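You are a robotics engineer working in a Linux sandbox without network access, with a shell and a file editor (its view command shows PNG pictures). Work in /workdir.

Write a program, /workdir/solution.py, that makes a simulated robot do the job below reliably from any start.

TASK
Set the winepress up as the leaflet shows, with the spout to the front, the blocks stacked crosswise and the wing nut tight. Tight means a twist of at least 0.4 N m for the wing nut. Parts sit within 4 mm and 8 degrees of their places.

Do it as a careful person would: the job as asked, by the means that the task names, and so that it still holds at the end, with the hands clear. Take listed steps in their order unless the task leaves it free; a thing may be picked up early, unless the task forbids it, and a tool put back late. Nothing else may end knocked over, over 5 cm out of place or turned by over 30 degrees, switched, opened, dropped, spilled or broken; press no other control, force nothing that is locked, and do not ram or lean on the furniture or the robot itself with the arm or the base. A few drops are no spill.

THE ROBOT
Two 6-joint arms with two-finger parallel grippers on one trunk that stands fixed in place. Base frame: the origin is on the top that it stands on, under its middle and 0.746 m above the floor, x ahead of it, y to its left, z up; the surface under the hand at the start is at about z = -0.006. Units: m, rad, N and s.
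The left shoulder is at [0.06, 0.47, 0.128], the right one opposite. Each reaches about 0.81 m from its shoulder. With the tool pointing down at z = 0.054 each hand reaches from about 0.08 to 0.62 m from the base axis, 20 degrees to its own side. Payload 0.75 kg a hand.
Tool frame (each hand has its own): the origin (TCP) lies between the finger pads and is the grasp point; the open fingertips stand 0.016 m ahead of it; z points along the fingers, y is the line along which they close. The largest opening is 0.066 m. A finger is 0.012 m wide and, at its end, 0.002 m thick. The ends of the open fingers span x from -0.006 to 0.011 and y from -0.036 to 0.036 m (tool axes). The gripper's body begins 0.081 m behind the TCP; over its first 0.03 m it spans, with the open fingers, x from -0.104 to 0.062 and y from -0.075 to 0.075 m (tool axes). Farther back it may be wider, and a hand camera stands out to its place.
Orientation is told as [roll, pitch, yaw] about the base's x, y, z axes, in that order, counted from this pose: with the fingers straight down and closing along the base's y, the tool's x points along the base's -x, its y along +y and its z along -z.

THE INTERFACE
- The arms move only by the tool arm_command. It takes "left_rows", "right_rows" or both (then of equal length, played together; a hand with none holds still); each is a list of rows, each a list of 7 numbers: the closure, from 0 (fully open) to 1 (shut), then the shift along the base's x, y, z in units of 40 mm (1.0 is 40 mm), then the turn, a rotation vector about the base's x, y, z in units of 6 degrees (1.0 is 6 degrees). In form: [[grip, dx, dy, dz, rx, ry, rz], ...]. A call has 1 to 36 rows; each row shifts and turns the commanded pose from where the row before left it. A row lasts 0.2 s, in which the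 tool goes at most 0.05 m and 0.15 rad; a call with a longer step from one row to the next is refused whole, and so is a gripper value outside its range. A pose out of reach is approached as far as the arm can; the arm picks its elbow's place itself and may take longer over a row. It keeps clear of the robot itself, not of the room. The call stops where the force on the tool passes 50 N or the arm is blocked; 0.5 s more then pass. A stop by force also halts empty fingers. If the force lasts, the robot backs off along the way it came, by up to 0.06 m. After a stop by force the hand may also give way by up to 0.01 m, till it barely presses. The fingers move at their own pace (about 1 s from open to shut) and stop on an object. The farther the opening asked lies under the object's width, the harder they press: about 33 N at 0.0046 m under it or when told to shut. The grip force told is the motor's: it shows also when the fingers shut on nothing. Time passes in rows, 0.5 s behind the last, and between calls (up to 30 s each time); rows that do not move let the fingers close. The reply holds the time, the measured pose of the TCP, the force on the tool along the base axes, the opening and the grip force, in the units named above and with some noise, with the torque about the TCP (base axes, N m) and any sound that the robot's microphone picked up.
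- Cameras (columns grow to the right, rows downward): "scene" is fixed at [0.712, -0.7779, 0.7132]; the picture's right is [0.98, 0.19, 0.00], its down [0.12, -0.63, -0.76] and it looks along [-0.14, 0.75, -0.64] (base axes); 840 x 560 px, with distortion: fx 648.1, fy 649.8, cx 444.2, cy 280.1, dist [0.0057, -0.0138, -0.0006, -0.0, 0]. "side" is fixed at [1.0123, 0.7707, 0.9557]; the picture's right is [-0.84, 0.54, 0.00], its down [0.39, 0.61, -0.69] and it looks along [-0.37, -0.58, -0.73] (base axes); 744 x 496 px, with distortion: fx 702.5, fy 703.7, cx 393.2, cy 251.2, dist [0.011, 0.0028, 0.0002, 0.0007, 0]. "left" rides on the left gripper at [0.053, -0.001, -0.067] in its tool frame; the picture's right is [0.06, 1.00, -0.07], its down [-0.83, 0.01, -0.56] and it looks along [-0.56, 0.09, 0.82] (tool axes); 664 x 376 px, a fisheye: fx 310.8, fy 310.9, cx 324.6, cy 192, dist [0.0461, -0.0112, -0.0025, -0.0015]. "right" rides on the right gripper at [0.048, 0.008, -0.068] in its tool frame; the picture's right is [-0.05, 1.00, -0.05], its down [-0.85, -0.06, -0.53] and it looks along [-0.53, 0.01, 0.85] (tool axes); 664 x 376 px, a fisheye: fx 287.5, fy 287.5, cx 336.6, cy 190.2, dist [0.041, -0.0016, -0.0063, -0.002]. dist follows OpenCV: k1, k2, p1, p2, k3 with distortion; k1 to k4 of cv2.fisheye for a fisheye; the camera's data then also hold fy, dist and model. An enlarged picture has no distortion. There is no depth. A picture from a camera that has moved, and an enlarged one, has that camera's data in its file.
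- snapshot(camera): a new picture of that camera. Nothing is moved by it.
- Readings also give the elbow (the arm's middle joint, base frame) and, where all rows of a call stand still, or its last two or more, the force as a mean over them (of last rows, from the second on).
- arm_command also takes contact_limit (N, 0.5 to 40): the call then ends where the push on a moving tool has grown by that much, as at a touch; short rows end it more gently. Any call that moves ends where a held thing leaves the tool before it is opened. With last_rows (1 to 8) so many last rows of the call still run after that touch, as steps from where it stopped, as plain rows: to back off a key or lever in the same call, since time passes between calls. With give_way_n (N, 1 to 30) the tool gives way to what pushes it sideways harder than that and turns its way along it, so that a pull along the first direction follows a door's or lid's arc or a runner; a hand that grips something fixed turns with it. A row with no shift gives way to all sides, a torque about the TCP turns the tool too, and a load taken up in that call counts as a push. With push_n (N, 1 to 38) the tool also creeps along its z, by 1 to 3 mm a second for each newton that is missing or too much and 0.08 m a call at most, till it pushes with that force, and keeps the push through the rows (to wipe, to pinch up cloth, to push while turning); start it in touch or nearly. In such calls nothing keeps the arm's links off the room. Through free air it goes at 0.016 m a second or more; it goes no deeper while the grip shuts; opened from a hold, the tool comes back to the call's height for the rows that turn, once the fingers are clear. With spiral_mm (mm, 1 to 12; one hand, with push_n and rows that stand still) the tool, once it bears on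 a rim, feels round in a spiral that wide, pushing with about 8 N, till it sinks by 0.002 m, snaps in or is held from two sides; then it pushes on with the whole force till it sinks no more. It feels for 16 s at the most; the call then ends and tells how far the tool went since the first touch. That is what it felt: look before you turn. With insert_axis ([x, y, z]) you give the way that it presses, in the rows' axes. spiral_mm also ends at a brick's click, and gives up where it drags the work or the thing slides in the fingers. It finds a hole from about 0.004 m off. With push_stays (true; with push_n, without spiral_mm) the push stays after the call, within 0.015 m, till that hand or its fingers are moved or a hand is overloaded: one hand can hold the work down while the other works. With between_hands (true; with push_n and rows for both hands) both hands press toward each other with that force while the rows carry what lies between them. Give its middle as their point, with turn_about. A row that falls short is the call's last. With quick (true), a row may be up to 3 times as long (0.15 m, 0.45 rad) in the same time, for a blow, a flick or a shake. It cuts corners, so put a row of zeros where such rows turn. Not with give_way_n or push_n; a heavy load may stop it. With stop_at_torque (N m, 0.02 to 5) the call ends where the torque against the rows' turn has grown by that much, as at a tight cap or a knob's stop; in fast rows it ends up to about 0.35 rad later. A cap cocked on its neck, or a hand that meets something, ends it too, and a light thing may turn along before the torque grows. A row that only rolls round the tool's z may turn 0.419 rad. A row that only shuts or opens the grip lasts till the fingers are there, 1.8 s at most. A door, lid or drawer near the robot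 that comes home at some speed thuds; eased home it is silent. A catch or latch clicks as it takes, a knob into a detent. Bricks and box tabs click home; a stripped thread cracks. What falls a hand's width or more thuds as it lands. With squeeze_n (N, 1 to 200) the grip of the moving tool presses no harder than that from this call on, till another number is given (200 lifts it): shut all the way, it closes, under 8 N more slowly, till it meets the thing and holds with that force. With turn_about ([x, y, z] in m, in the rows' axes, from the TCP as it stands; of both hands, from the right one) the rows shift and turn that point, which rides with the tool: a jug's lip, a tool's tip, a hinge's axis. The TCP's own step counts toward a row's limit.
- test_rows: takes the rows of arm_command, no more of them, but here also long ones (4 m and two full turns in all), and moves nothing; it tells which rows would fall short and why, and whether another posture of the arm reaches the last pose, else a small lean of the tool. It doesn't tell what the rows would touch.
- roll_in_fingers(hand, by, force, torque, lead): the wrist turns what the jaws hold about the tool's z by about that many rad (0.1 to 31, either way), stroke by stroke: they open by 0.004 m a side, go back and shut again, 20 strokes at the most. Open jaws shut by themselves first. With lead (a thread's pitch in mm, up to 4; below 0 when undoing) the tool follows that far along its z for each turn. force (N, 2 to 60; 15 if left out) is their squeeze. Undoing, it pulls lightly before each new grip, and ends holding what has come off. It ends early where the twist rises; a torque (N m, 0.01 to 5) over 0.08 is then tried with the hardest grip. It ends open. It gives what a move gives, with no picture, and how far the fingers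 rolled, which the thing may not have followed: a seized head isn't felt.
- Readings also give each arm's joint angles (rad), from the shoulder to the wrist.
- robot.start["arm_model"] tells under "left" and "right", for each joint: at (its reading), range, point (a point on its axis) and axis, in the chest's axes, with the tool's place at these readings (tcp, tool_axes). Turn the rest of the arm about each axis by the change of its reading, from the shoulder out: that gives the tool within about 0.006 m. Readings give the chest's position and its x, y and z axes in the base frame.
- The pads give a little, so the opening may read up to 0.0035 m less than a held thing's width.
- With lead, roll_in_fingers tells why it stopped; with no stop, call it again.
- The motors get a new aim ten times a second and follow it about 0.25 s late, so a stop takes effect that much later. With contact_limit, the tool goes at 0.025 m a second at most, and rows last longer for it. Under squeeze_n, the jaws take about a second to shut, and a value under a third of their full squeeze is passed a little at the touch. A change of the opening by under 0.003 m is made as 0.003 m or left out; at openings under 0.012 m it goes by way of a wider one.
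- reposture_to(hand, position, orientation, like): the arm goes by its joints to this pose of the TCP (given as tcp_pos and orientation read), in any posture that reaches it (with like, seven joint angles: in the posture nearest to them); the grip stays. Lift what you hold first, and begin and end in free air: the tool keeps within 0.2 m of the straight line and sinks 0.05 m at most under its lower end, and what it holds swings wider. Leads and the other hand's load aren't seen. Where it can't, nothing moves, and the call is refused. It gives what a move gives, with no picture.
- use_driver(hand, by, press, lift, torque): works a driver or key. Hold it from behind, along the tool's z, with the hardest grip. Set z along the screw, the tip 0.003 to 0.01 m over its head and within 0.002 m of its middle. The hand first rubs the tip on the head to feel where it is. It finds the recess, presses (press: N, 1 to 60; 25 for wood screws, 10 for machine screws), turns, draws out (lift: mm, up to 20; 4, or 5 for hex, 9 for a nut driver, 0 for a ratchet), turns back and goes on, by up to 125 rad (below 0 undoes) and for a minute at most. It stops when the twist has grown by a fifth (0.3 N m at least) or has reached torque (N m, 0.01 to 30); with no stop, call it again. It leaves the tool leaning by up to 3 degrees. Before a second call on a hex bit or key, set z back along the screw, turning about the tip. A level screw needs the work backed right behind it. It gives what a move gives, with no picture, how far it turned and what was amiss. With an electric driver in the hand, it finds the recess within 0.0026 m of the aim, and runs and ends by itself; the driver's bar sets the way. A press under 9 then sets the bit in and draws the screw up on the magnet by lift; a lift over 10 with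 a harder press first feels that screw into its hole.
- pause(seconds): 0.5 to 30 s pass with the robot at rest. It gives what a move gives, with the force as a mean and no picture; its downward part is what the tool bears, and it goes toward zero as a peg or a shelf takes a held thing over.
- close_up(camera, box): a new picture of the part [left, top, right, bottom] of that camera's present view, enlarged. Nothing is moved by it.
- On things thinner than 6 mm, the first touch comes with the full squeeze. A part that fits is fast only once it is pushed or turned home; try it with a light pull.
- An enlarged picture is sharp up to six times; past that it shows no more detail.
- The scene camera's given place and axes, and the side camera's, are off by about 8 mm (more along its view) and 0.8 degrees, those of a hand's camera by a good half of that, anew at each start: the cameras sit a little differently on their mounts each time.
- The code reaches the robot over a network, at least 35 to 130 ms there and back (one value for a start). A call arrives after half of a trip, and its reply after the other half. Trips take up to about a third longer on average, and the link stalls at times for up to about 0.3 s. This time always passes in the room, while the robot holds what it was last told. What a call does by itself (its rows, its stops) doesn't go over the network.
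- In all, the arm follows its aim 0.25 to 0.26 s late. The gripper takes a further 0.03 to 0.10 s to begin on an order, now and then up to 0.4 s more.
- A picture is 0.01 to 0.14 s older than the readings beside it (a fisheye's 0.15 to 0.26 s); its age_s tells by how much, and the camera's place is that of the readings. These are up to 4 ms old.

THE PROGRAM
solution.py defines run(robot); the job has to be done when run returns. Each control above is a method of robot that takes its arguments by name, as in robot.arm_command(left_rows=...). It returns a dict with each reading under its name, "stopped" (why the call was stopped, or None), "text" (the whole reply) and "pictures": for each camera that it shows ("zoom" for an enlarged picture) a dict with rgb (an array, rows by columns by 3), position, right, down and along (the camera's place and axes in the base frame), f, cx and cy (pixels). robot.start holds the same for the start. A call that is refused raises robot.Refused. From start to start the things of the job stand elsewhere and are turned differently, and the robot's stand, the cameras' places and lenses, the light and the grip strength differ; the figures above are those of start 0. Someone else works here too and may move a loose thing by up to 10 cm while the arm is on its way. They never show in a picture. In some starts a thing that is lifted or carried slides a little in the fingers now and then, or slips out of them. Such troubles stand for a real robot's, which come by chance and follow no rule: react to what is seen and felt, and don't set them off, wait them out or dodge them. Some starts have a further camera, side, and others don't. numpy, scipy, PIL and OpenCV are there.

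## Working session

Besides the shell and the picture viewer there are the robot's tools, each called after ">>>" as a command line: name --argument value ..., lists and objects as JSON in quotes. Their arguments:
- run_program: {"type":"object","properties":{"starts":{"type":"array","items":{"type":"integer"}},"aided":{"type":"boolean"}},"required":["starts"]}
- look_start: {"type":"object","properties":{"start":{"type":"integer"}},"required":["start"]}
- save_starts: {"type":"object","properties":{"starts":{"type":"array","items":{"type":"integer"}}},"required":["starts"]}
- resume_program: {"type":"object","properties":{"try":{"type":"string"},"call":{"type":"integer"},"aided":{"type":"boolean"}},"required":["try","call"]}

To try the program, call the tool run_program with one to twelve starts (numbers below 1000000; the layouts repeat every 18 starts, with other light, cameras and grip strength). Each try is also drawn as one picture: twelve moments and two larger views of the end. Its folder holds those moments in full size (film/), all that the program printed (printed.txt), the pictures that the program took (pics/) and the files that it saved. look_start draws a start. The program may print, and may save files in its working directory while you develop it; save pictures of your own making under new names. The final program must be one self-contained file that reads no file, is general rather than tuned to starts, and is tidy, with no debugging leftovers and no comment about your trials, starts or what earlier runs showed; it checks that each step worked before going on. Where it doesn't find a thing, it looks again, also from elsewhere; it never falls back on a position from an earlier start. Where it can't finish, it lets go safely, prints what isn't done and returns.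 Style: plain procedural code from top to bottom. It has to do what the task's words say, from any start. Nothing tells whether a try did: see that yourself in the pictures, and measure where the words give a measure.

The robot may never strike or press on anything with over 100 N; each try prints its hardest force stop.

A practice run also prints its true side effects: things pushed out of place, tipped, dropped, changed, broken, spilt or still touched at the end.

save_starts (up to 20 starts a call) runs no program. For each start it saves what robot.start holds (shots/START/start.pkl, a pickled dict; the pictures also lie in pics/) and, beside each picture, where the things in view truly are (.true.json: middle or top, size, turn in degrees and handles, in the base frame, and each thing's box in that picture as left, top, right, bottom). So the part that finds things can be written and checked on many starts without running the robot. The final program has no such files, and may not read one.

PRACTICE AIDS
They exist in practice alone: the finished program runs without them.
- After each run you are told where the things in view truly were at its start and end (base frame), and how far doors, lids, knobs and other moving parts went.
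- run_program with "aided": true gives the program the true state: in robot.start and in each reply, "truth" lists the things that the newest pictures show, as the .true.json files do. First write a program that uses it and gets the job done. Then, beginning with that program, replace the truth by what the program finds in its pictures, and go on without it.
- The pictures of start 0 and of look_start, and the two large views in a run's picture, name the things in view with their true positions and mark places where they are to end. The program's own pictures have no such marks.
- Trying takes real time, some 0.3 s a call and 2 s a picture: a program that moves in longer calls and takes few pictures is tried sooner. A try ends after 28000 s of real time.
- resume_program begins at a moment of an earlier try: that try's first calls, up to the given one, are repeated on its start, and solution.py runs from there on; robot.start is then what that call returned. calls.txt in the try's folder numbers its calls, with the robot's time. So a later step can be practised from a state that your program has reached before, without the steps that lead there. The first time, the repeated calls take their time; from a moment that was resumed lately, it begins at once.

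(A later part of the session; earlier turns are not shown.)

```bash
cd /workdir && export OMP_NUM_THREADS=1 OPENBLAS_NUM_THREADS=1 && cat > tmp/swing.py <<'E'
exec(open('dev/off.py').read())
import re
rows=[]
for dd in sorted(glob.glob('runs/04[2-9]_*')+glob.glob('runs/05*')):
    if not os.path.exists(dd+'/drives.pkl'): continue
    L=open(dd+'/log.txt').read().split('\n')
    f=open(dd+'/drives.pkl','rb')
    while True:
        try: d=pickle.load(f)
        except Exception: break
        if d['held'] in sys.argv[1:] and 'travel' in d.get('by',[]):
            g=links(d['h'],d['path'])[2][:,2,:3]
            ex=np.degrees(np.arccos(np.clip(g@g[0],-1,1))).max()
            j=0
            for l in L:
                m=re.match(r'c(\d+) t\d+ JUMP %s \[(.*)\]'%d['held'],l)
                if m and d['c']<=int(m[1])<=d['c']+3: j=max(j,norm(np.array(m[2].split(),float)[3:]))
            rows.append((ex,j,dd[5:],-d['w'][2]/9.81))
rows.sort()
for a,b in((0,8),(8,12),(12,18),(18,25),(25,90)):
    r=[x for x in rows if a<=x[0]<b]; print(a,b,len(r),[int(x[1]) for x in r])
E
python3 tmp/swing.py basket; python3 tmp/swing.py pan; grep -B8 "held thing left" runs/055_start1923/log.txt | cut -c1-200 | head -30
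```

```text
0 8 21 [0, 0, 0, 0, 0, 0, 0, 0, 0, 0, 0, 2, 0, 0, 0, 0, 0, 0, 0, 0, 4]
8 12 5 [0, 1, 0, 0, 0]
12 18 12 [11, 0, 0, 0, 0, 0, 0, 8, 0, 0, 0, 0]
18 25 16 [0, 0, 0, 0, 0, 0, 0, 0, 0, 0, 0, 9, 0, 0, 7, 0]
25 90 4 [10, 17, 15, 5]
0 8 18 [0, 0, 0, 0, 0, 0, 0, 0, 7, 0, 0, 0, 0, 0, 0, 0, 0, 0]
8 12 9 [0, 0, 0, 0, 0, 0, 0, 0, 0]
12 18 5 [0, 0, 0, 0, 0]
18 25 10 [0, 0, 0, 0, 0, 0, 0, 0, 0, 0]
25 90 18 [0, 0, 0, 0, 3, 0, 0, 0, 0, 0, 0, 0, 0, 0, 0, 0, 0, 0]
c107 t197 PLAN 0.6 left basket goal
c107 t197 PICK basket left at [395.  250.8   8.3] grip [ 13.  -48.5  66.5] tilt 45 wall 480
c109 t206   travel left [ 1.4 -1.2  1.6  0.4 -0.5 -0.4]
c110 t206   look left f-left:81 f+left:75 stand:58 pan:51 basket:76 block2:71 block3:74 block4:73 nut:54 | basket true [194.9  68.5  -0. ] y96 t0 err [-0.2 -1.3  0.2] y-0 t0
c112 t210   glide left [-0.8  0.7  0.7  0.4 -0.1 -0.2]
c113 t210   look left f-left:75 f+left:83 stand:63 pan:63 basket:78 block3:75 block4:74 | basket true [194.9  68.5  -0. ] y96 t0 err [-0.1 -1.4  0.1] y-0 t0
c114 t212   glide left [-0.3 -0.4 -0.1 -0.  -0.1  0. ]
c115 t214   shut left 0.0037
c116 t214 STOPPED stopped in row 7 (left hand): the held thing left the tool; the commanded pose is now the measured one
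c116 t216 PRINT Mishap: the left arm stopped: stopped in row 7 (left hand): the held thing left the tool; the commanded pose is now the measured one.
```

```bash
cd /workdir && sed -n 1,152p src/a_geometry.py; grep -n "^def tool" -A10 src/*.py;  grep -n "^def joints_for" -A10 src/*.py
```

```text
"""Sets the winepress up: pan, basket, half moons, crossed blocks, plate and a tight wing nut.

One Kalman filter holds the places of the things and cameras and the errors of the arms. It is fed by
fitting edge models of the things to the pictures. Poses are 4 x 4 matrices; units are m and rad.
"""
from itertools import product

import cv2
import numpy as np
from scipy.spatial import cKDTree
from scipy.spatial.transform import Rotation

X, Y, Z = np.eye(3)
DEG = np.pi / 180
HANDS = ("left", "right")


# ---------------------------------------------------------------- poses

def turn(vector):
    return Rotation.from_rotvec(vector).as_matrix()


def frame(place=(0, 0, 0), axes=np.eye(3)):
    place, axes = np.asarray(place, float), np.asarray(axes)
    pose = np.zeros(np.broadcast_shapes(place.shape[:-1], axes.shape[:-2]) + (4, 4))
    pose[..., :3, :3], pose[..., :3, 3], pose[..., 3, 3] = axes, place, 1
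    return pose


def about(axis, angle):
    """The turn about a unit axis as a pose, for one angle or for many."""
    (x, y, z), angle = axis, np.asarray(angle)[..., None, None]
    cross = np.array([[0, -z, y, 0], [z, 0, -x, 0], [-y, x, 0, 0], [0, 0, 0, 0]])
    return np.eye(4) + np.sin(angle) * cross + (1 - np.cos(angle)) * (cross @ cross)


def inverse(pose):
    return np.linalg.inv(pose)


def apply(pose, points):
    return points @ np.swapaxes(pose[..., :3, :3], -1, -2) + (pose[:3, 3] if pose.ndim == 2 else pose[..., None, :3, 3])


def nudged(pose, step):
    """The pose shifted, and turned about its own origin, by six numbers in its parent's axes."""
    return frame(pose[..., :3, 3] + step[..., :3], turn(step[..., 3:]) @ pose[..., :3, :3])


def difference(pose, origin):
    return np.r_[pose[:3, 3] - origin[:3, 3], Rotation.from_matrix(pose[:3, :3] @ origin[:3, :3].T).as_rotvec()]


def raised(pose, height):
    return frame(Z * height) @ pose


def norm(vector):
    return np.linalg.norm(vector, axis=-1)


def unit(vector):
    return vector / np.maximum(norm(vector), 1e-12)[..., None]


def heading(pose):
    return np.arctan2(pose[1, 0], pose[0, 0])


def wrapped(angle, period=2 * np.pi):
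    return (angle + period / 2) % period - period / 2


# ---------------------------------------------------------------- shapes, given in mm

def edge(start, end, face_a, face_b, spacing=2.0):
    """Samples of a straight edge: point, direction and the normals of the two faces that meet in it."""
    count = max(1, round(norm(end - start) / spacing))
    points = start + (np.arange(count)[:, None] + 0.5) / count * (end - start)
    return np.stack(np.broadcast_arrays(points, unit(end - start), face_a, face_b), 1)


def loft(low, high):
    """Edge samples and triangles of the solid between two polygons in space."""
    low, high = np.array(low, float), np.array(high, float)
    if np.cross(low, np.roll(low, -1, 0)).sum(0) @ (high - low).sum(0) < 0:
        low, high = high, low
    low_next, high_next = np.roll(low, -1, 0), np.roll(high, -1, 0)
    sides = unit(np.cross(high_next - low, high - low_next))
    bottom, top = unit(np.cross(low_next, low).sum(0)), unit(np.cross(high, high_next).sum(0))
    edges, faces = [], []
    for i, (a, b, c, d) in enumerate(zip(low, low_next, high_next, high)):
        edges += [edge(a, b, sides[i], bottom), edge(d, c, sides[i], top), edge(a, d, sides[i - 1], sides[i])]
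        faces += [[a, b, c], [a, c, d], [high.mean(0), d, c], [low.mean(0), b, a]]
    return np.concatenate(edges), np.array(faces)


def prism(outline, low, high):
    return loft([(*p, low) for p in outline], [(*p, high) for p in outline])


def box(x0, x1, y0, y1, z0, z1):
    return prism([(x0, y0), (x1, y0), (x1, y1), (x0, y1)], z0, z1)


def fin(outline, width, degrees):
    """An upright slab with a (radius, height) outline that points the given way."""
    return loft(*[apply(about(Z, degrees * DEG), np.array([(r, y, z) for r, z in outline])) for y in (-width / 2, width / 2)])


def swept(point, angles):
    return np.c_[point[0] * np.cos(angles), point[0] * np.sin(angles), np.full(len(angles), point[1])]


def lathe(outline, gap=0.0):
    """A (radius, height) outline swept about z, but for a gap around -y."""
    outline = np.array(outline, float)
    following = np.roll(outline, -1, 0)
    along = unit(following - outline)
    outward = along[:, ::-1] * [1, -1]
    facets = np.linspace(gap, 2 * np.pi - gap, 49) - np.pi / 2
    middles = (facets[1:] + facets[:-1]) / 2
    edges, faces = [], []
    for i, (a, b) in enumerate(zip(outline, following)):
        ring_a, ring_b = swept(a, facets[::2]), swept(b, facets[::2])
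        if a[0] > 0:
            angles = np.linspace(facets[0], facets[-1], max(16, round(np.pi * a[0])), endpoint=False)
            edges.append(np.stack([swept(a, angles), swept((1, 0), angles + np.pi / 2),
                                   swept(outward[i - 1], angles), swept(outward[i], angles)], 1))
            faces.append(np.stack([ring_a[:-1], ring_a[1:], ring_b[1:]], 1))
        if b[0] > 0:
            faces.append(np.stack([ring_a[:-1], ring_b[1:], ring_b[:-1]], 1))
        if a[0] > 0 and abs(outward[i, 0]) > 0.3:
            for point in np.linspace(a, b, 2 * max(1, round(norm(b - a) / 2)) + 1)[1::2]:
                edges.append(np.stack([swept(point, middles), swept(along[i], middles),
                                       swept(outward[i], facets[:-1]), swept(outward[i], facets[1:])], 1))
    return np.concatenate(edges), np.concatenate(faces)


def shape(*pieces, size=(0, 0, 0), grain=0.002):
    """Edges to fit, faces that hide and skin points to keep clear of. size tells which factors scale its axes."""
    edges = np.concatenate([piece[0] for piece in pieces])
    faces = np.concatenate([piece[1] for piece in pieces]) / 1000
    areas = norm(np.cross(faces[:, 1] - faces[:, 0], faces[:, 2] - faces[:, 0])) / 2
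    random = np.random.default_rng(0)
    chosen = random.choice(faces, int(areas.sum() / grain ** 2), p=areas / areas.sum())
    skin = np.einsum("ni,nij->nj", random.dirichlet((1, 1, 1), len(chosen)), chosen)
    return {"points": edges[:, 0] / 1000, "along": edges[:, 1], "face_a": edges[:, 2], "face_b": edges[:, 3],
            "sharp": (edges[:, 2] * edges[:, 3]).sum(1) < 0.8, "faces": faces, "skin": skin, "size": list(size)}


src/b_shapes.py:186:def tool(hand, joints=None):
src/b_shapes.py-187-    """Where the tool truly is, now or at the given joint readings."""
src/b_shapes.py-188-    belief = state["belief"]
src/b_shapes.py-189-    joints = read_joints(hand) if joints is None else joints
src/b_shapes.py-190-    return nudged(links(hand, joints + belief[f"joints {hand}"])[2], belief[f"base {hand}"] + belief[f"sway {hand}"])
src/b_shapes.py-191-
src/b_shapes.py-192-
src/b_shapes.py-193-def joints_for(hand, pose):
src/b_shapes.py-194-    """The joint readings at which the tool truly has this pose."""
src/b_shapes.py-195-    belief = state["belief"]
src/b_shapes.py-196-    return posture(hand, nudged(pose, -belief[f"base {hand}"] - belief[f"sway {hand}"])) - belief[f"joints {hand}"]
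src/b_shapes.py:193:def joints_for(hand, pose):
src/b_shapes.py-194-    """The joint readings at which the tool truly has this pose."""
src/b_shapes.py-195-    belief = state["belief"]
src/b_shapes.py-196-    return posture(hand, nudged(pose, -belief[f"base {hand}"] - belief[f"sway {hand}"])) - belief[f"joints {hand}"]
src/b_shapes.py-197-
src/b_shapes.py-198-
src/b_shapes.py-199-def carrier(name):
src/b_shapes.py-200-    last_word = name.split()[-1]
src/b_shapes.py-201-    return last_word if last_word in HANDS else state["holder"].get(name)
src/b_shapes.py-202-
src/b_shapes.py-203-
```

```bash
cd /workdir && export OMP_NUM_THREADS=1 OPENBLAS_NUM_THREADS=1 && python3 - <<'E'
p='src/e_motion.py'; s=open(p).read()
s=s.replace('''def route(hand, corners, stride):''','''def between(hand, start, end, count):
    """So many postures from one to another. Where the arm can, it keeps a held basket level, or that would slide in the fingers."""
    path = np.linspace(start, end, count)
    if held(hand) != "basket":
        return path
    poses = tool(hand, path)
    leans = np.cross((poses @ state["belief"]["basket"])[:, :3, 2], Z)
    excess = unit(leans) * np.maximum(norm(leans) - norm(leans[[0, -1]]).max() - 0.03, 0)[:, None]
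    level = joints_for(hand, nudged(poses, np.c_[0 * excess, excess]))
    return level if np.isfinite(strain(level, spare=0)).all() else path


def route(hand, corners, stride):''')
s=s.replace("poses = links(hand, np.linspace(start, end, 6))[2]","poses = links(hand, between(hand, start, end, 6))[2]")
s=s.replace("path += list(np.linspace(start, end, count + 1)[1:])","path += list(between(hand, start, end, count + 1)[1:])")
open(p,'w').write(s)
E
cat > tmp/level.py <<'E'
_d=drive
def drive(h,p):
    if held(h)=='basket' and len(p)>8:
        P=np.array([read_joints(h),*p]); up=(tool(h,P)@state['belief']['basket'])[:,2,2]
        if np.degrees(np.arccos(up.min().clip(0,1)))>1: OUT.append('lean%.0f/dq%.2f/q4:%.2f/n%d'%(np.degrees(np.arccos(up.min().clip(0,1))),np.abs(np.diff(P,axis=0)).max(),P[:,4].min(),len(p)))
    _d(h,p)
for k in ('moon','lower','upper','plate','nut'): del JOB[k]
def tighten(): return 1
E
(PATCH=tmp/level.py timeout 550 python3 dev/fake.py 0 1 2 3 4 5 6 7 8 > tmp/l1.txt 2>&1 &) ; sleep 5; PATCH=tmp/level.py timeout 550 python3 dev/fake.py 9 10 11 12 13 14 15 16 17 > tmp/l2.txt 2>&1; sleep 15; cat tmp/l1.txt tmp/l2.txt
```

```text
0 stR52 paR45 baL45 lean2/dq0.09/q4:0.98/n33 OK 44 moves 56s
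1 stL52 paR45 >L45 baL45 lean2/dq0.08/q4:0.57/n20 OK 48 moves 20s
2 stL52 paR45 baL45 lean2/dq0.07/q4:1.11/n21 OK 43 moves 22s
3 stL52 paR37 baL45 lean2/dq0.12/q4:0.81/n29 OK 46 moves 18s
4 stL52 paR45 baL45 lean2/dq0.13/q4:0.82/n37 OK 45 moves 19s
5 paR45 baL45 lean2/dq0.09/q4:0.71/n21 OK 35 moves 13s
6 stL52 paR45 baL45 lean3/dq0.16/q4:0.64/n34 OK 44 moves 17s
7 (4.7) (19.7) (4.7) blL52 >R52 ~ stR52 paR45 baL45 lean2/dq0.11/q4:0.58/n26 OK 61 moves 36s
9 stR52 paR37 <mo6> baL52 lean2/dq0.09/q4:0.90/n20 OK 44 moves 24s
10 stL52 paR45 >L45 baL45 lean2/dq0.07/q4:1.16/n24 OK 51 moves 18s
11 stL52 paR45 baL45 lean2/dq0.14/q4:0.54/n32 OK 44 moves 16s
12 stR52 paR45 baL52 lean8/dq0.08/q4:0.31/n19 OK 44 moves 17s
13 (16.8) (13.2) stL52 paR45 >L45 baL45 lean2/dq0.12/q4:1.02/n25 OK 51 moves 25s
14 stR52 paR45 baL45 lean2/dq0.08/q4:0.82/n22 OK 44 moves 19s
15 stL52 paR45 >L45 baL45 lean2/dq0.15/q4:0.62/n32 OK 50 moves 18s
16 (12.7) blL52 <bl4> ~ (5.2) stR52 paR37 (4.9) baL52 (4.0) lean3/dq0.16/q4:0.63/n31 >R52 lean2/dq0.09/q4:0.81/n14 OK 60 moves 32s
17 stL52 paR45 baL45 lean2/dq0.06/q4:0.65/n23 OK 47 moves 13s
```

```bash
cd /workdir && export OMP_NUM_THREADS=1 OPENBLAS_NUM_THREADS=1 && sleep 10; cat tmp/l1.txt | tail -1; pgrep -f fake.py; rm -rf tmp/src_bak13 && cp -r src tmp/src_bak13 && python3 build.py dev/tools.py dev/hooks.py && python3 -c "import ast;ast.parse(open('solution.py').read())" && wc -l solution.py; df -h /workdir | tail -1
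```

```text
8 stL52 paR45 baL45 lean2/dq0.10/q4:1.07/n20 OK 45 moves 17s
2345 solution.py
/dev/vda        252G   35G   48G  42% /
```

>>> run_program --starts '[1848,92,93,94,95,96,97,121,122,123,124,125]' --aided true

```text
start 1848: the program ran to its end; ended at 1302 s after 801 calls; force stops 0; side effects: none; picture: runs/056_start1848/film.png
truly, at the start (base frame, m): winepress stand middle [0.554, -0.023, 0.11], turned -107.0 degrees; juice pan middle [0.403, -0.363, 0.02], turned 12.0 degrees; pulp basket middle [0.451, 0.172, 0.043], turned -88.0 degrees; half moon board middle [0.631, -0.229, 0.021], turned 155.0 degrees; half moon board middle [0.58, -0.422, 0.017], turned -29.0 degrees; press block middle [0.615, 0.153, 0.017], turned 11.0 degrees; press block middle [0.565, 0.229, 0.017], turned 5.0 degrees; press block middle [0.576, 0.267, 0.017], turned 4.0 degrees; press block middle [0.571, 0.322, 0.017], turned 147.0 degrees; pressure plate middle [0.445, 0.368, 0.018], turned 158.0 degrees; wing nut middle [0.641, -0.127, 0.023], turned 120.0 degrees; winepress leaflet middle [0.2, -0.045, 0.128], turned 89.0 degrees; winepress work board middle [0.526, -0.003, 0.001], turned 94.0 degrees
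truly, at the end (base frame, m): winepress stand middle [0.484, -0.023, 0.11], turned -117.0 degrees; juice pan middle [0.458, -0.008, 0.053], turned -119.0 degrees; pulp basket middle [0.468, -0.014, 0.079], turned -118.0 degrees; half moon board middle [0.457, -0.033, 0.112], turned -119.0 degrees; half moon board middle [0.479, 0.008, 0.112], turned 62.0 degrees; press block middle [0.449, -0.004, 0.136], turned -116.0 degrees; press block middle [0.486, -0.024, 0.136], turned -117.0 degrees; press block middle [0.478, 0.004, 0.155], turned -28.0 degrees; press block middle [0.457, -0.032, 0.155], turned 152.0 degrees; pressure plate middle [0.469, -0.014, 0.175], turned 39.0 degrees; wing nut middle [0.468, -0.014, 0.202], turned 171.0 degrees; winepress leaflet middle [0.2, -0.045, 0.128], turned 89.0 degrees; winepress work board middle [0.526, -0.002, 0.001], turned 94.0 degrees
The winepress is set up, and its wing nut took 0.76 N m.

start 92: the program ran to its end; ended at 1292 s after 755 calls; force stops 0; side effects: none; picture: runs/056_start92/film.png
truly, at the start (base frame, m): winepress stand middle [0.453, 0.081, 0.107], turned 110.0 degrees; juice pan middle [0.454, -0.16, 0.019], turned 143.0 degrees; pulp basket middle [0.424, 0.268, 0.041], turned -81.0 degrees; half moon board middle [0.49, -0.353, 0.018], turned 150.0 degrees; half moon board middle [0.622, -0.329, 0.02], turned 61.0 degrees; press block middle [0.552, 0.234, 0.015], turned -5.0 degrees; press block middle [0.583, 0.277, 0.015], turned -169.0 degrees; press block middle [0.579, 0.326, 0.015], turned -176.0 degrees; press block middle [0.546, 0.382, 0.015], turned -165.0 degrees; pressure plate middle [0.469, 0.507, 0.011], turned 156.0 degrees; wing nut middle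 [0.607, -0.092, 0.022], turned 97.0 degrees; winepress leaflet middle [0.202, 0.016, 0.127], turned 99.0 degrees; winepress work board middle [0.502, 0.067, 0.0], turned 92.0 degrees
truly, at the end (base frame, m): winepress stand middle [0.43, 0.045, 0.107], turned 105.0 degrees; juice pan middle [0.46, 0.053, 0.051], turned 106.0 degrees; pulp basket middle [0.448, 0.049, 0.077], turned -76.0 degrees; half moon board middle [0.455, 0.027, 0.11], turned -75.0 degrees; half moon board middle [0.443, 0.072, 0.11], turned 104.0 degrees; press block middle [0.468, 0.056, 0.133], turned -80.0 degrees; press block middle [0.427, 0.046, 0.133], turned 104.0 degrees; press block middle [0.444, 0.072, 0.152], turned -167.0 degrees; press block middle [0.453, 0.029, 0.152], turned 13.0 degrees; pressure plate middle [0.448, 0.05, 0.173], turned 60.0 degrees; wing nut middle [0.448, 0.05, 0.2], turned 3.0 degrees; winepress leaflet middle [0.202, 0.016, 0.127], turned 99.0 degrees; winepress work board middle [0.501, 0.066, 0.0], turned 92.0 degrees
The winepress is set up, and its wing nut took 0.70 N m.

start 93: the program ran to its end; ended at 1191 s after 681 calls; force stops 0; side effects: none; picture: runs/056_start93/film.png
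truly, at the start (base frame, m): winepress stand middle [0.456, -0.024, 0.11], turned -3.0 degrees; juice pan middle [0.397, -0.271, 0.017], turned 124.0 degrees; pulp basket middle [0.433, 0.183, 0.04], turned -66.0 degrees; half moon board middle [0.317, -0.407, 0.017], turned -37.0 degrees; half moon board middle [0.555, -0.423, 0.017], turned -141.0 degrees; press block middle [0.544, 0.118, 0.013], turned 0.0 degrees; press block middle [0.554, 0.16, 0.013], turned 1.0 degrees; press block middle [0.545, 0.2, 0.013], turned -2.0 degrees; press block middle [0.549, 0.31, 0.013], turned -138.0 degrees; pressure plate middle [0.375, 0.389, 0.008], turned -144.0 degrees; wing nut middle [0.562, -0.216, 0.019], turned -34.0 degrees; winepress leaflet middle [0.171, -0.053, 0.123], turned 87.0 degrees; winepress work board middle [0.463, -0.048, -0.003], turned 88.0 degrees
truly, at the end (base frame, m): winepress stand middle [0.418, 0.024, 0.11], turned -3.0 degrees; juice pan middle [0.418, -0.008, 0.05], turned -3.0 degrees; pulp basket middle [0.418, 0.004, 0.078], turned -3.0 degrees; half moon board middle [0.392, 0.007, 0.112], turned 177.0 degrees; half moon board middle [0.441, 0.003, 0.112], turned -4.0 degrees; press block middle [0.419, 0.027, 0.137], turned -2.0 degrees; press block middle [0.416, -0.018, 0.137], turned -2.0 degrees; press block middle [0.395, 0.006, 0.157], turned -92.0 degrees; press block middle [0.439, 0.004, 0.157], turned 88.0 degrees; pressure plate middle [0.418, 0.005, 0.178], turned 94.0 degrees; wing nut middle [0.417, 0.005, 0.207], turned -114.0 degrees; winepress leaflet middle [0.171, -0.053, 0.123], turned 87.0 degrees; winepress work board middle [0.455, -0.036, -0.003], turned 88.0 degrees
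The winepress is set up, and its wing nut took 0.78 N m.

start 94: the program ran to its end; ended at 1295 s after 754 calls; force stops 0; side effects: none; picture: runs/056_start94/film.png
truly, at the start (base frame, m): winepress stand middle [0.512, -0.009, 0.109], turned 88.0 degrees; juice pan middle [0.469, -0.185, 0.018], turned 134.0 degrees; pulp basket middle [0.423, 0.228, 0.041], turned 10.0 degrees; half moon board middle [0.456, -0.37, 0.019], turned 138.0 degrees; half moon board middle [0.587, -0.411, 0.008], turned 105.0 degrees; press block middle [0.583, 0.185, 0.015], turned -5.0 degrees; press block middle [0.584, 0.232, 0.015], turned 168.0 degrees; press block middle [0.574, 0.274, 0.015], turned 1.0 degrees; press block middle [0.557, 0.307, 0.015], turned 178.0 degrees; pressure plate middle [0.548, 0.434, 0.011], turned -133.0 degrees; wing nut middle [0.619, -0.199, 0.021], turned -78.0 degrees; winepress leaflet middle [0.191, 0.059, 0.126], turned 94.0 degrees; yellow t-shirt middle [0.372, 0.732, 0.025], its own corners (two of the hem, then the upper outer ends) [[0.45, 0.742, -0.005], [0.379, 0.729, -0.005], [0.316, 0.828, -0.006], [0.431, 0.659, -0.006]], the middle of its top edge [0.287, 0.75, -0.002], 21% lying open; winepress work board middle [0.506, 0.014, -0.001], turned 91.0 degrees
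truly, at the end (base frame, m): winepress stand middle [0.454, 0.052, 0.109], turned 85.0 degrees; juice pan middle [0.485, 0.05, 0.051], turned 85.0 degrees; pulp basket middle [0.473, 0.05, 0.078], turned -94.0 degrees; half moon board middle [0.47, 0.026, 0.112], turned -95.0 degrees; half moon board middle [0.476, 0.073, 0.112], turned 85.0 degrees; press block middle [0.495, 0.048, 0.136], turned -95.0 degrees; press block middle [0.453, 0.052, 0.136], turned 86.0 degrees; press block middle [0.475, 0.073, 0.155], turned -6.0 degrees; press block middle [0.472, 0.03, 0.155], turned 175.0 degrees; pressure plate middle [0.473, 0.05, 0.176], turned 103.0 degrees; wing nut middle [0.473, 0.051, 0.204], turned 95.0 degrees; winepress leaflet middle [0.191, 0.059, 0.126], turned 94.0 degrees; winepress work board middle [0.506, 0.014, -0.001], turned 91.0 degrees
Mishap: the basket is not where it was.
The winepress is set up, and its wing nut took 0.71 N m.

start 95: the program ran to its end; ended at 1309 s after 785 calls; force stops 0; side effects: none; picture: runs/056_start95/film.png
truly, at the start (base frame, m): winepress stand middle [0.437, 0.007, 0.112], turned 92.0 degrees; juice pan middle [0.443, -0.211, 0.022], turned -34.0 degrees; pulp basket middle [0.375, 0.232, 0.045], turned 124.0 degrees; half moon board middle [0.405, -0.383, 0.023], turned -157.0 degrees; half moon board middle [0.617, -0.29, 0.023], turned -171.0 degrees; press block middle [0.532, 0.137, 0.018], turned -169.0 degrees; press block middle [0.523, 0.215, 0.018], turned 1.0 degrees; press block middle [0.54, 0.28, 0.018], turned 169.0 degrees; press block middle [0.517, 0.335, 0.018], turned -22.0 degrees; pressure plate middle [0.374, 0.376, 0.02], turned 38.0 degrees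; wing nut middle [0.619, -0.133, 0.025], turned -81.0 degrees; winepress leaflet middle [0.195, -0.057, 0.13], turned 91.0 degrees; winepress work board middle [0.486, 0.003, 0.003], turned 96.0 degrees
truly, at the end (base frame, m): winepress stand middle [0.44, 0.009, 0.112], turned 90.0 degrees; juice pan middle [0.472, 0.009, 0.055], turned 89.0 degrees; pulp basket middle [0.459, 0.01, 0.082], turned 90.0 degrees; half moon board middle [0.459, 0.034, 0.115], turned 89.0 degrees; half moon board middle [0.457, -0.013, 0.115], turned -91.0 degrees; press block middle [0.437, 0.01, 0.139], turned 88.0 degrees; press block middle [0.479, 0.01, 0.139], turned -91.0 degrees; press block middle [0.459, 0.031, 0.158], turned 179.0 degrees; press block middle [0.456, -0.011, 0.158], turned -2.0 degrees; pressure plate middle [0.459, 0.008, 0.179], turned -75.0 degrees; wing nut middle [0.459, 0.009, 0.207], turned -118.0 degrees; winepress leaflet middle [0.195, -0.057, 0.13], turned 91.0 degrees; winepress work board middle [0.486, 0.003, 0.003], turned 96.0 degrees
The winepress is set up, and its wing nut took 0.79 N m.

start 96: the program ran to its end; ended at 1250 s after 740 calls; force stops 0; side effects: none; picture: runs/056_start96/film.png
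truly, at the start (base frame, m): winepress stand middle [0.452, 0.033, 0.114], turned 104.0 degrees; juice pan middle [0.437, -0.166, 0.022], turned 8.0 degrees; pulp basket middle [0.435, 0.273, 0.045], turned -140.0 degrees; half moon board middle [0.438, -0.371, 0.018], turned -17.0 degrees; half moon board middle [0.593, -0.322, 0.023], turned 42.0 degrees; press block middle [0.592, 0.207, 0.018], turned 12.0 degrees; press block middle [0.548, 0.25, 0.018], turned 8.0 degrees; press block middle [0.573, 0.326, 0.018], turned 30.0 degrees; press block middle [0.573, 0.382, 0.018], turned 7.0 degrees; pressure plate middle [0.466, 0.421, 0.019], turned 150.0 degrees; wing nut middle [0.587, -0.068, 0.025], turned -174.0 degrees; yellow t-shirt middle [0.396, 0.792, 0.028], its own corners (two of the hem, then the upper outer ends) [[0.475, 0.797, -0.002], [0.403, 0.788, -0.002], [0.347, 0.89, -0.003], [0.452, 0.716, -0.003]], the middle of its top edge [0.313, 0.814, 0.001], 21% lying open; winepress work board middle [0.492, 0.053, 0.002], turned 90.0 degrees; winepress leaflet middle [0.193, 0.148, 0.129], turned 92.0 degrees
truly, at the end (base frame, m): winepress stand middle [0.434, 0.037, 0.114], turned 102.0 degrees; juice pan middle [0.464, 0.043, 0.055], turned 103.0 degrees; pulp basket middle [0.453, 0.041, 0.083], turned 102.0 degrees; half moon board middle [0.459, 0.019, 0.117], turned -77.0 degrees; half moon board middle [0.447, 0.066, 0.117], turned 103.0 degrees; press block middle [0.43, 0.037, 0.142], turned -76.0 degrees; press block middle [0.474, 0.046, 0.142], turned -77.0 degrees; press block middle [0.446, 0.063, 0.161], turned 13.0 degrees; press block middle [0.457, 0.021, 0.161], turned -166.0 degrees; pressure plate middle [0.453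, 0.042, 0.183], turned 5.0 degrees; wing nut middle [0.452, 0.041, 0.211], turned -16.0 degrees; winepress leaflet middle [0.192, 0.148, 0.129], turned 92.0 degrees; winepress work board middle [0.492, 0.054, 0.002], turned 90.0 degrees
Mishap: the moon is not where it was.
The winepress is set up, and its wing nut took 0.74 N m.

start 97: the program ran to its end; ended at 1212 s after 715 calls; force stops 0; side effects: none; picture: runs/056_start97/film.png
truly, at the start (base frame, m): winepress stand middle [0.521, -0.056, 0.111], turned 172.0 degrees; juice pan middle [0.422, -0.236, 0.021], turned -108.0 degrees; pulp basket middle [0.405, 0.268, 0.044], turned -127.0 degrees; half moon board middle [0.608, -0.473, 0.011], turned 100.0 degrees; half moon board middle [0.429, -0.428, 0.022], turned -117.0 degrees; press block middle [0.566, 0.096, 0.017], turned -22.0 degrees; press block middle [0.589, 0.153, 0.017], turned 157.0 degrees; press block middle [0.577, 0.215, 0.017], turned -21.0 degrees; press block middle [0.594, 0.281, 0.017], turned 2.0 degrees; pressure plate middle [0.419, 0.398, 0.013], turned 98.0 degrees; wing nut middle [0.602, -0.252, 0.024], turned -169.0 degrees; winepress leaflet middle [0.206, -0.126, 0.129], turned 89.0 degrees; winepress work board middle [0.503, -0.041, 0.002], turned 87.0 degrees
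truly, at the end (base frame, m): winepress stand middle [0.443, 0.007, 0.111], turned 178.0 degrees; juice pan middle [0.444, 0.036, 0.054], turned 178.0 degrees; pulp basket middle [0.445, 0.024, 0.08], turned 178.0 degrees; half moon board middle [0.42, 0.026, 0.114], turned 177.0 degrees; half moon board middle [0.468, 0.024, 0.114], turned -2.0 degrees; press block middle [0.466, 0.025, 0.157], turned -91.0 degrees; press block middle [0.444, 0.048, 0.138], turned 178.0 degrees; press block middle [0.444, 0.003, 0.138], turned -1.0 degrees; press block middle [0.423, 0.026, 0.157], turned -92.0 degrees; pressure plate middle [0.444, 0.024, 0.178], turned -82.0 degrees; wing nut middle [0.444, 0.025, 0.206], turned 10.0 degrees; winepress leaflet middle [0.206, -0.126, 0.129], turned 89.0 degrees; winepress work board middle [0.503, -0.041, 0.002], turned 87.0 degrees
The winepress is set up, and its wing nut took 0.67 N m.

start 121: the program ran to its end; ended at 1362 s after 794 calls; force stops 0; side effects: none; picture: runs/056_start121/film.png
truly, at the start (base frame, m): winepress stand middle [0.554, 0.061, 0.115], turned -18.0 degrees; juice pan middle [0.456, -0.177, 0.025], turned -79.0 degrees; pulp basket middle [0.476, 0.231, 0.048], turned 43.0 degrees; half moon board middle [0.442, -0.322, 0.026], turned -58.0 degrees; half moon board middle [0.541, -0.36, 0.026], turned 6.0 degrees; press block middle [0.625, 0.187, 0.021], turned 25.0 degrees; press block middle [0.597, 0.217, 0.021], turned 20.0 degrees; press block middle [0.611, 0.292, 0.021], turned -158.0 degrees; press block middle [0.612, 0.354, 0.021], turned -13.0 degrees; pressure plate middle [0.486, 0.407, 0.023], turned -45.0 degrees; wing nut middle [0.623, -0.176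, 0.028], turned -1.0 degrees; yellow t-shirt middle [0.49, 0.779, 0.032], its own corners (two of the hem, then the upper outer ends) [[0.57, 0.778, 0.001], [0.497, 0.774, 0.001], [0.448, 0.88, 0.001], [0.54, 0.698, 0.001]], the middle of its top edge [0.409, 0.807, 0.005], 21% lying open
truly, at the end (base frame, m): winepress stand middle [0.484, 0.078, 0.115], turned -33.0 degrees; juice pan middle [0.467, 0.051, 0.058], turned -32.0 degrees; pulp basket middle [0.473, 0.062, 0.084], turned -31.0 degrees; half moon board middle [0.493, 0.049, 0.117], turned -33.0 degrees; half moon board middle [0.455, 0.074, 0.117], turned 147.0 degrees; press block middle [0.463, 0.046, 0.141], turned -36.0 degrees; press block middle [0.485, 0.08, 0.141], turned -32.0 degrees; press block middle [0.456, 0.073, 0.16], turned 58.0 degrees; press block middle [0.491, 0.051, 0.161], turned -122.0 degrees; pressure plate middle [0.474, 0.061, 0.181], turned -18.0 degrees; wing nut middle [0.474, 0.062, 0.209], turned -94.0 degrees; winepress leaflet middle [0.228, 0.121, 0.132], turned 82.0 degrees; winepress work board middle [0.527, 0.033, 0.006], turned 85.0 degrees
Mishap: the stand is not where it was.
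The winepress is set up, and its wing nut took 0.62 N m.

start 122: the program ran to its end; ended at 1208 s after 719 calls; force stops 0; side effects: none; picture: runs/056_start122/film.png
truly, at the start (base frame, m): winepress stand middle [0.541, 0.032, 0.106], turned -22.0 degrees; juice pan middle [0.455, -0.157, 0.018], turned -123.0 degrees; pulp basket middle [0.394, 0.242, 0.04], turned -166.0 degrees; half moon board middle [0.433, -0.355, 0.019], turned -144.0 degrees; half moon board middle [0.525, -0.336, 0.019], turned -156.0 degrees; press block middle [0.536, 0.204, 0.014], turned 170.0 degrees; press block middle [0.543, 0.262, 0.014], turned -147.0 degrees; press block middle [0.545, 0.318, 0.014], turned 36.0 degrees; press block middle [0.524, 0.375, 0.014], turned -5.0 degrees; pressure plate middle [0.396, 0.465, 0.01], turned 24.0 degrees; wing nut middle [0.583, -0.167, 0.02], turned 115.0 degrees; winepress leaflet middle [0.176, 0.041, 0.126], turned 94.0 degrees; winepress work board middle [0.477, 0.041, -0.001], turned 93.0 degrees
truly, at the end (base frame, m): winepress stand middle [0.45, 0.057, 0.106], turned -26.0 degrees; juice pan middle [0.437, 0.029, 0.05], turned -26.0 degrees; pulp basket middle [0.442, 0.041, 0.076], turned 154.0 degrees; half moon board middle [0.421, 0.052, 0.109], turned 154.0 degrees; half moon board middle [0.463, 0.03, 0.109], turned -27.0 degrees; press block middle [0.432, 0.021, 0.132], turned 154.0 degrees; press block middle [0.451, 0.059, 0.132], turned 153.0 degrees; press block middle [0.423, 0.049, 0.151], turned -118.0 degrees; press block middle [0.46, 0.03, 0.151], turned -117.0 degrees; pressure plate middle [0.442, 0.04, 0.172], turned -110.0 degrees; wing nut middle [0.442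, 0.041, 0.199], turned -93.0 degrees; winepress leaflet middle [0.176, 0.041, 0.126], turned 94.0 degrees; winepress work board middle [0.477, 0.041, -0.001], turned 93.0 degrees
The winepress is set up, and its wing nut took 0.80 N m.

start 123: the program ran to its end; ended at 1298 s after 785 calls; force stops 0; side effects: none; picture: runs/056_start123/film.png
truly, at the start (base frame, m): winepress stand middle [0.477, 0.055, 0.114], turned 94.0 degrees; juice pan middle [0.498, -0.132, 0.023], turned 87.0 degrees; pulp basket middle [0.402, 0.252, 0.046], turned -171.0 degrees; half moon board middle [0.461, -0.336, 0.024], turned 77.0 degrees; half moon board middle [0.614, -0.3, 0.024], turned 90.0 degrees; press block middle [0.546, 0.208, 0.019], turned 8.0 degrees; press block middle [0.53, 0.264, 0.019], turned -151.0 degrees; press block middle [0.532, 0.326, 0.019], turned 16.0 degrees; press block middle [0.544, 0.389, 0.019], turned -170.0 degrees; pressure plate middle [0.307, 0.436, 0.018], turned 65.0 degrees; wing nut middle [0.654, -0.037, 0.026], turned -81.0 degrees; winepress leaflet middle [0.193, 0.063, 0.131], turned 93.0 degrees; winepress work board middle [0.515, 0.05, 0.004], turned 98.0 degrees
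truly, at the end (base frame, m): winepress stand middle [0.459, 0.058, 0.114], turned 93.0 degrees; juice pan middle [0.49, 0.059, 0.056], turned 93.0 degrees; pulp basket middle [0.477, 0.059, 0.083], turned 93.0 degrees; half moon board middle [0.477, 0.082, 0.117], turned 93.0 degrees; half moon board middle [0.479, 0.035, 0.117], turned -87.0 degrees; press block middle [0.499, 0.061, 0.141], turned -87.0 degrees; press block middle [0.456, 0.058, 0.141], turned 93.0 degrees; press block middle [0.476, 0.081, 0.16], turned 3.0 degrees; press block middle [0.478, 0.037, 0.16], turned -178.0 degrees; pressure plate middle [0.477, 0.058, 0.181], turned -82.0 degrees; wing nut middle [0.477, 0.059, 0.209], turned -40.0 degrees; winepress leaflet middle [0.193, 0.063, 0.131], turned 93.0 degrees; winepress work board middle [0.515, 0.05, 0.004], turned 98.0 degrees
Mishap: the pan is not where it was.
The winepress is set up, and its wing nut took 0.62 N m.

start 124: the program ran to its end; ended at 405 s after 303 calls; force stops 0; side effects: none; picture: runs/056_start124/film.png
truly, at the start (base frame, m): winepress stand middle [0.448, -0.093, 0.111], turned 80.0 degrees; juice pan middle [0.459, -0.341, 0.022], turned 91.0 degrees; pulp basket middle [0.416, 0.118, 0.044], turned 40.0 degrees; half moon board middle [0.387, -0.491, 0.023], turned 132.0 degrees; half moon board middle [0.628, -0.445, 0.023], turned -160.0 degrees; press block middle [0.584, 0.051, 0.018], turned -9.0 degrees; press block middle [0.559, 0.113, 0.018], turned 16.0 degrees; press block middle [0.555, 0.177, 0.018], turned -170.0 degrees; press block middle [0.567, 0.229, 0.018], turned -156.0 degrees; pressure plate middle [0.379, 0.25, 0.02], turned -69.0 degrees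; wing nut middle [0.575, -0.313, 0.025], turned 78.0 degrees; winepress leaflet middle [0.202, -0.098, 0.13], turned 94.0 degrees; winepress work board middle [0.496, -0.11, 0.003], turned 89.0 degrees
truly, at the end (base frame, m): winepress stand middle [0.428, 0.017, 0.111], turned 73.0 degrees; juice pan middle [0.459, -0.341, 0.022], turned 91.0 degrees; pulp basket middle [0.416, 0.119, 0.044], turned 40.0 degrees; half moon board middle [0.387, -0.49, 0.023], turned 132.0 degrees; half moon board middle [0.628, -0.445, 0.023], turned -160.0 degrees; press block middle [0.462, 0.218, 0.018], turned -90.0 degrees; press block middle [0.608, 0.107, 0.018], turned -30.0 degrees; press block middle [0.555, 0.178, 0.018], turned -170.0 degrees; press block middle [0.567, 0.23, 0.018], turned -156.0 degrees; pressure plate middle [0.379, 0.251, 0.02], turned -69.0 degrees; wing nut middle [0.575, -0.313, 0.025], turned 78.0 degrees; winepress leaflet middle [0.202, -0.098, 0.13], turned 94.0 degrees; winepress work board middle [0.496, -0.11, 0.003], turned 89.0 degrees
Mishap: the stand's front does not show.
Mishap: the stand's front does not show.
Mishap: the stand's front does not show.
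Mishap: the stand's front does not show.
Mishap: the stand's front does not show.
Mishap: the stand's front does not show.
Mishap: the stand's front does not show.
Mishap: the stand's front does not show.
Mishap: the stand's front does not show.
Mishap: the stand's front does not show.
Giving up: the stand's front does not show.
Not done: the pan in place, the basket in place, the half moons in place, the lower blocks in place, the upper blocks in place, the plate in place, the wing nut in place, the wing nut tight.

start 125: the program ran to its end; ended at 1256 s after 781 calls; force stops 0; side effects: none; picture: runs/056_start125/film.png
truly, at the start (base frame, m): winepress stand middle [0.567, 0.01, 0.114], turned -98.0 degrees; juice pan middle [0.472, -0.23, 0.022], turned 132.0 degrees; pulp basket middle [0.45, 0.27, 0.045], turned -81.0 degrees; half moon board middle [0.549, -0.335, 0.023], turned 94.0 degrees; half moon board middle [0.642, -0.389, 0.023], turned -163.0 degrees; press block middle [0.545, 0.197, 0.018], turned -180.0 degrees; press block middle [0.563, 0.243, 0.018], turned 7.0 degrees; press block middle [0.561, 0.29, 0.018], turned -162.0 degrees; press block middle [0.519, 0.357, 0.018], turned 42.0 degrees; pressure plate middle [0.457, 0.442, 0.016], turned 164.0 degrees; wing nut middle [0.619, -0.171, 0.025], turned 95.0 degrees; winepress leaflet middle [0.18, 0.015, 0.129], turned 97.0 degrees; winepress work board middle [0.503, 0.013, 0.002], turned 95.0 degrees
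truly, at the end (base frame, m): winepress stand middle [0.465, 0.036, 0.114], turned -96.0 degrees; juice pan middle [0.433, 0.038, 0.055], turned -96.0 degrees; pulp basket middle [0.445, 0.037, 0.082], turned -96.0 degrees; half moon board middle [0.444, 0.013, 0.117], turned -96.0 degrees; half moon board middle [0.449, 0.062, 0.116], turned 84.0 degrees; press block middle [0.424, 0.041, 0.141], turned 85.0 degrees; press block middle [0.467, 0.035, 0.141], turned -95.0 degrees; press block middle [0.444, 0.015, 0.161], turned 175.0 degrees; press block middle [0.449, 0.06, 0.161], turned -5.0 degrees; pressure plate middle [0.446, 0.038, 0.182], turned 47.0 degrees; wing nut middle [0.446, 0.038, 0.21], turned 94.0 degrees; winepress leaflet middle [0.18, 0.015, 0.129], turned 97.0 degrees; winepress work board middle [0.504, 0.013, 0.002], turned 95.0 degrees
The winepress is set up, and its wing nut took 0.77 N m.
```

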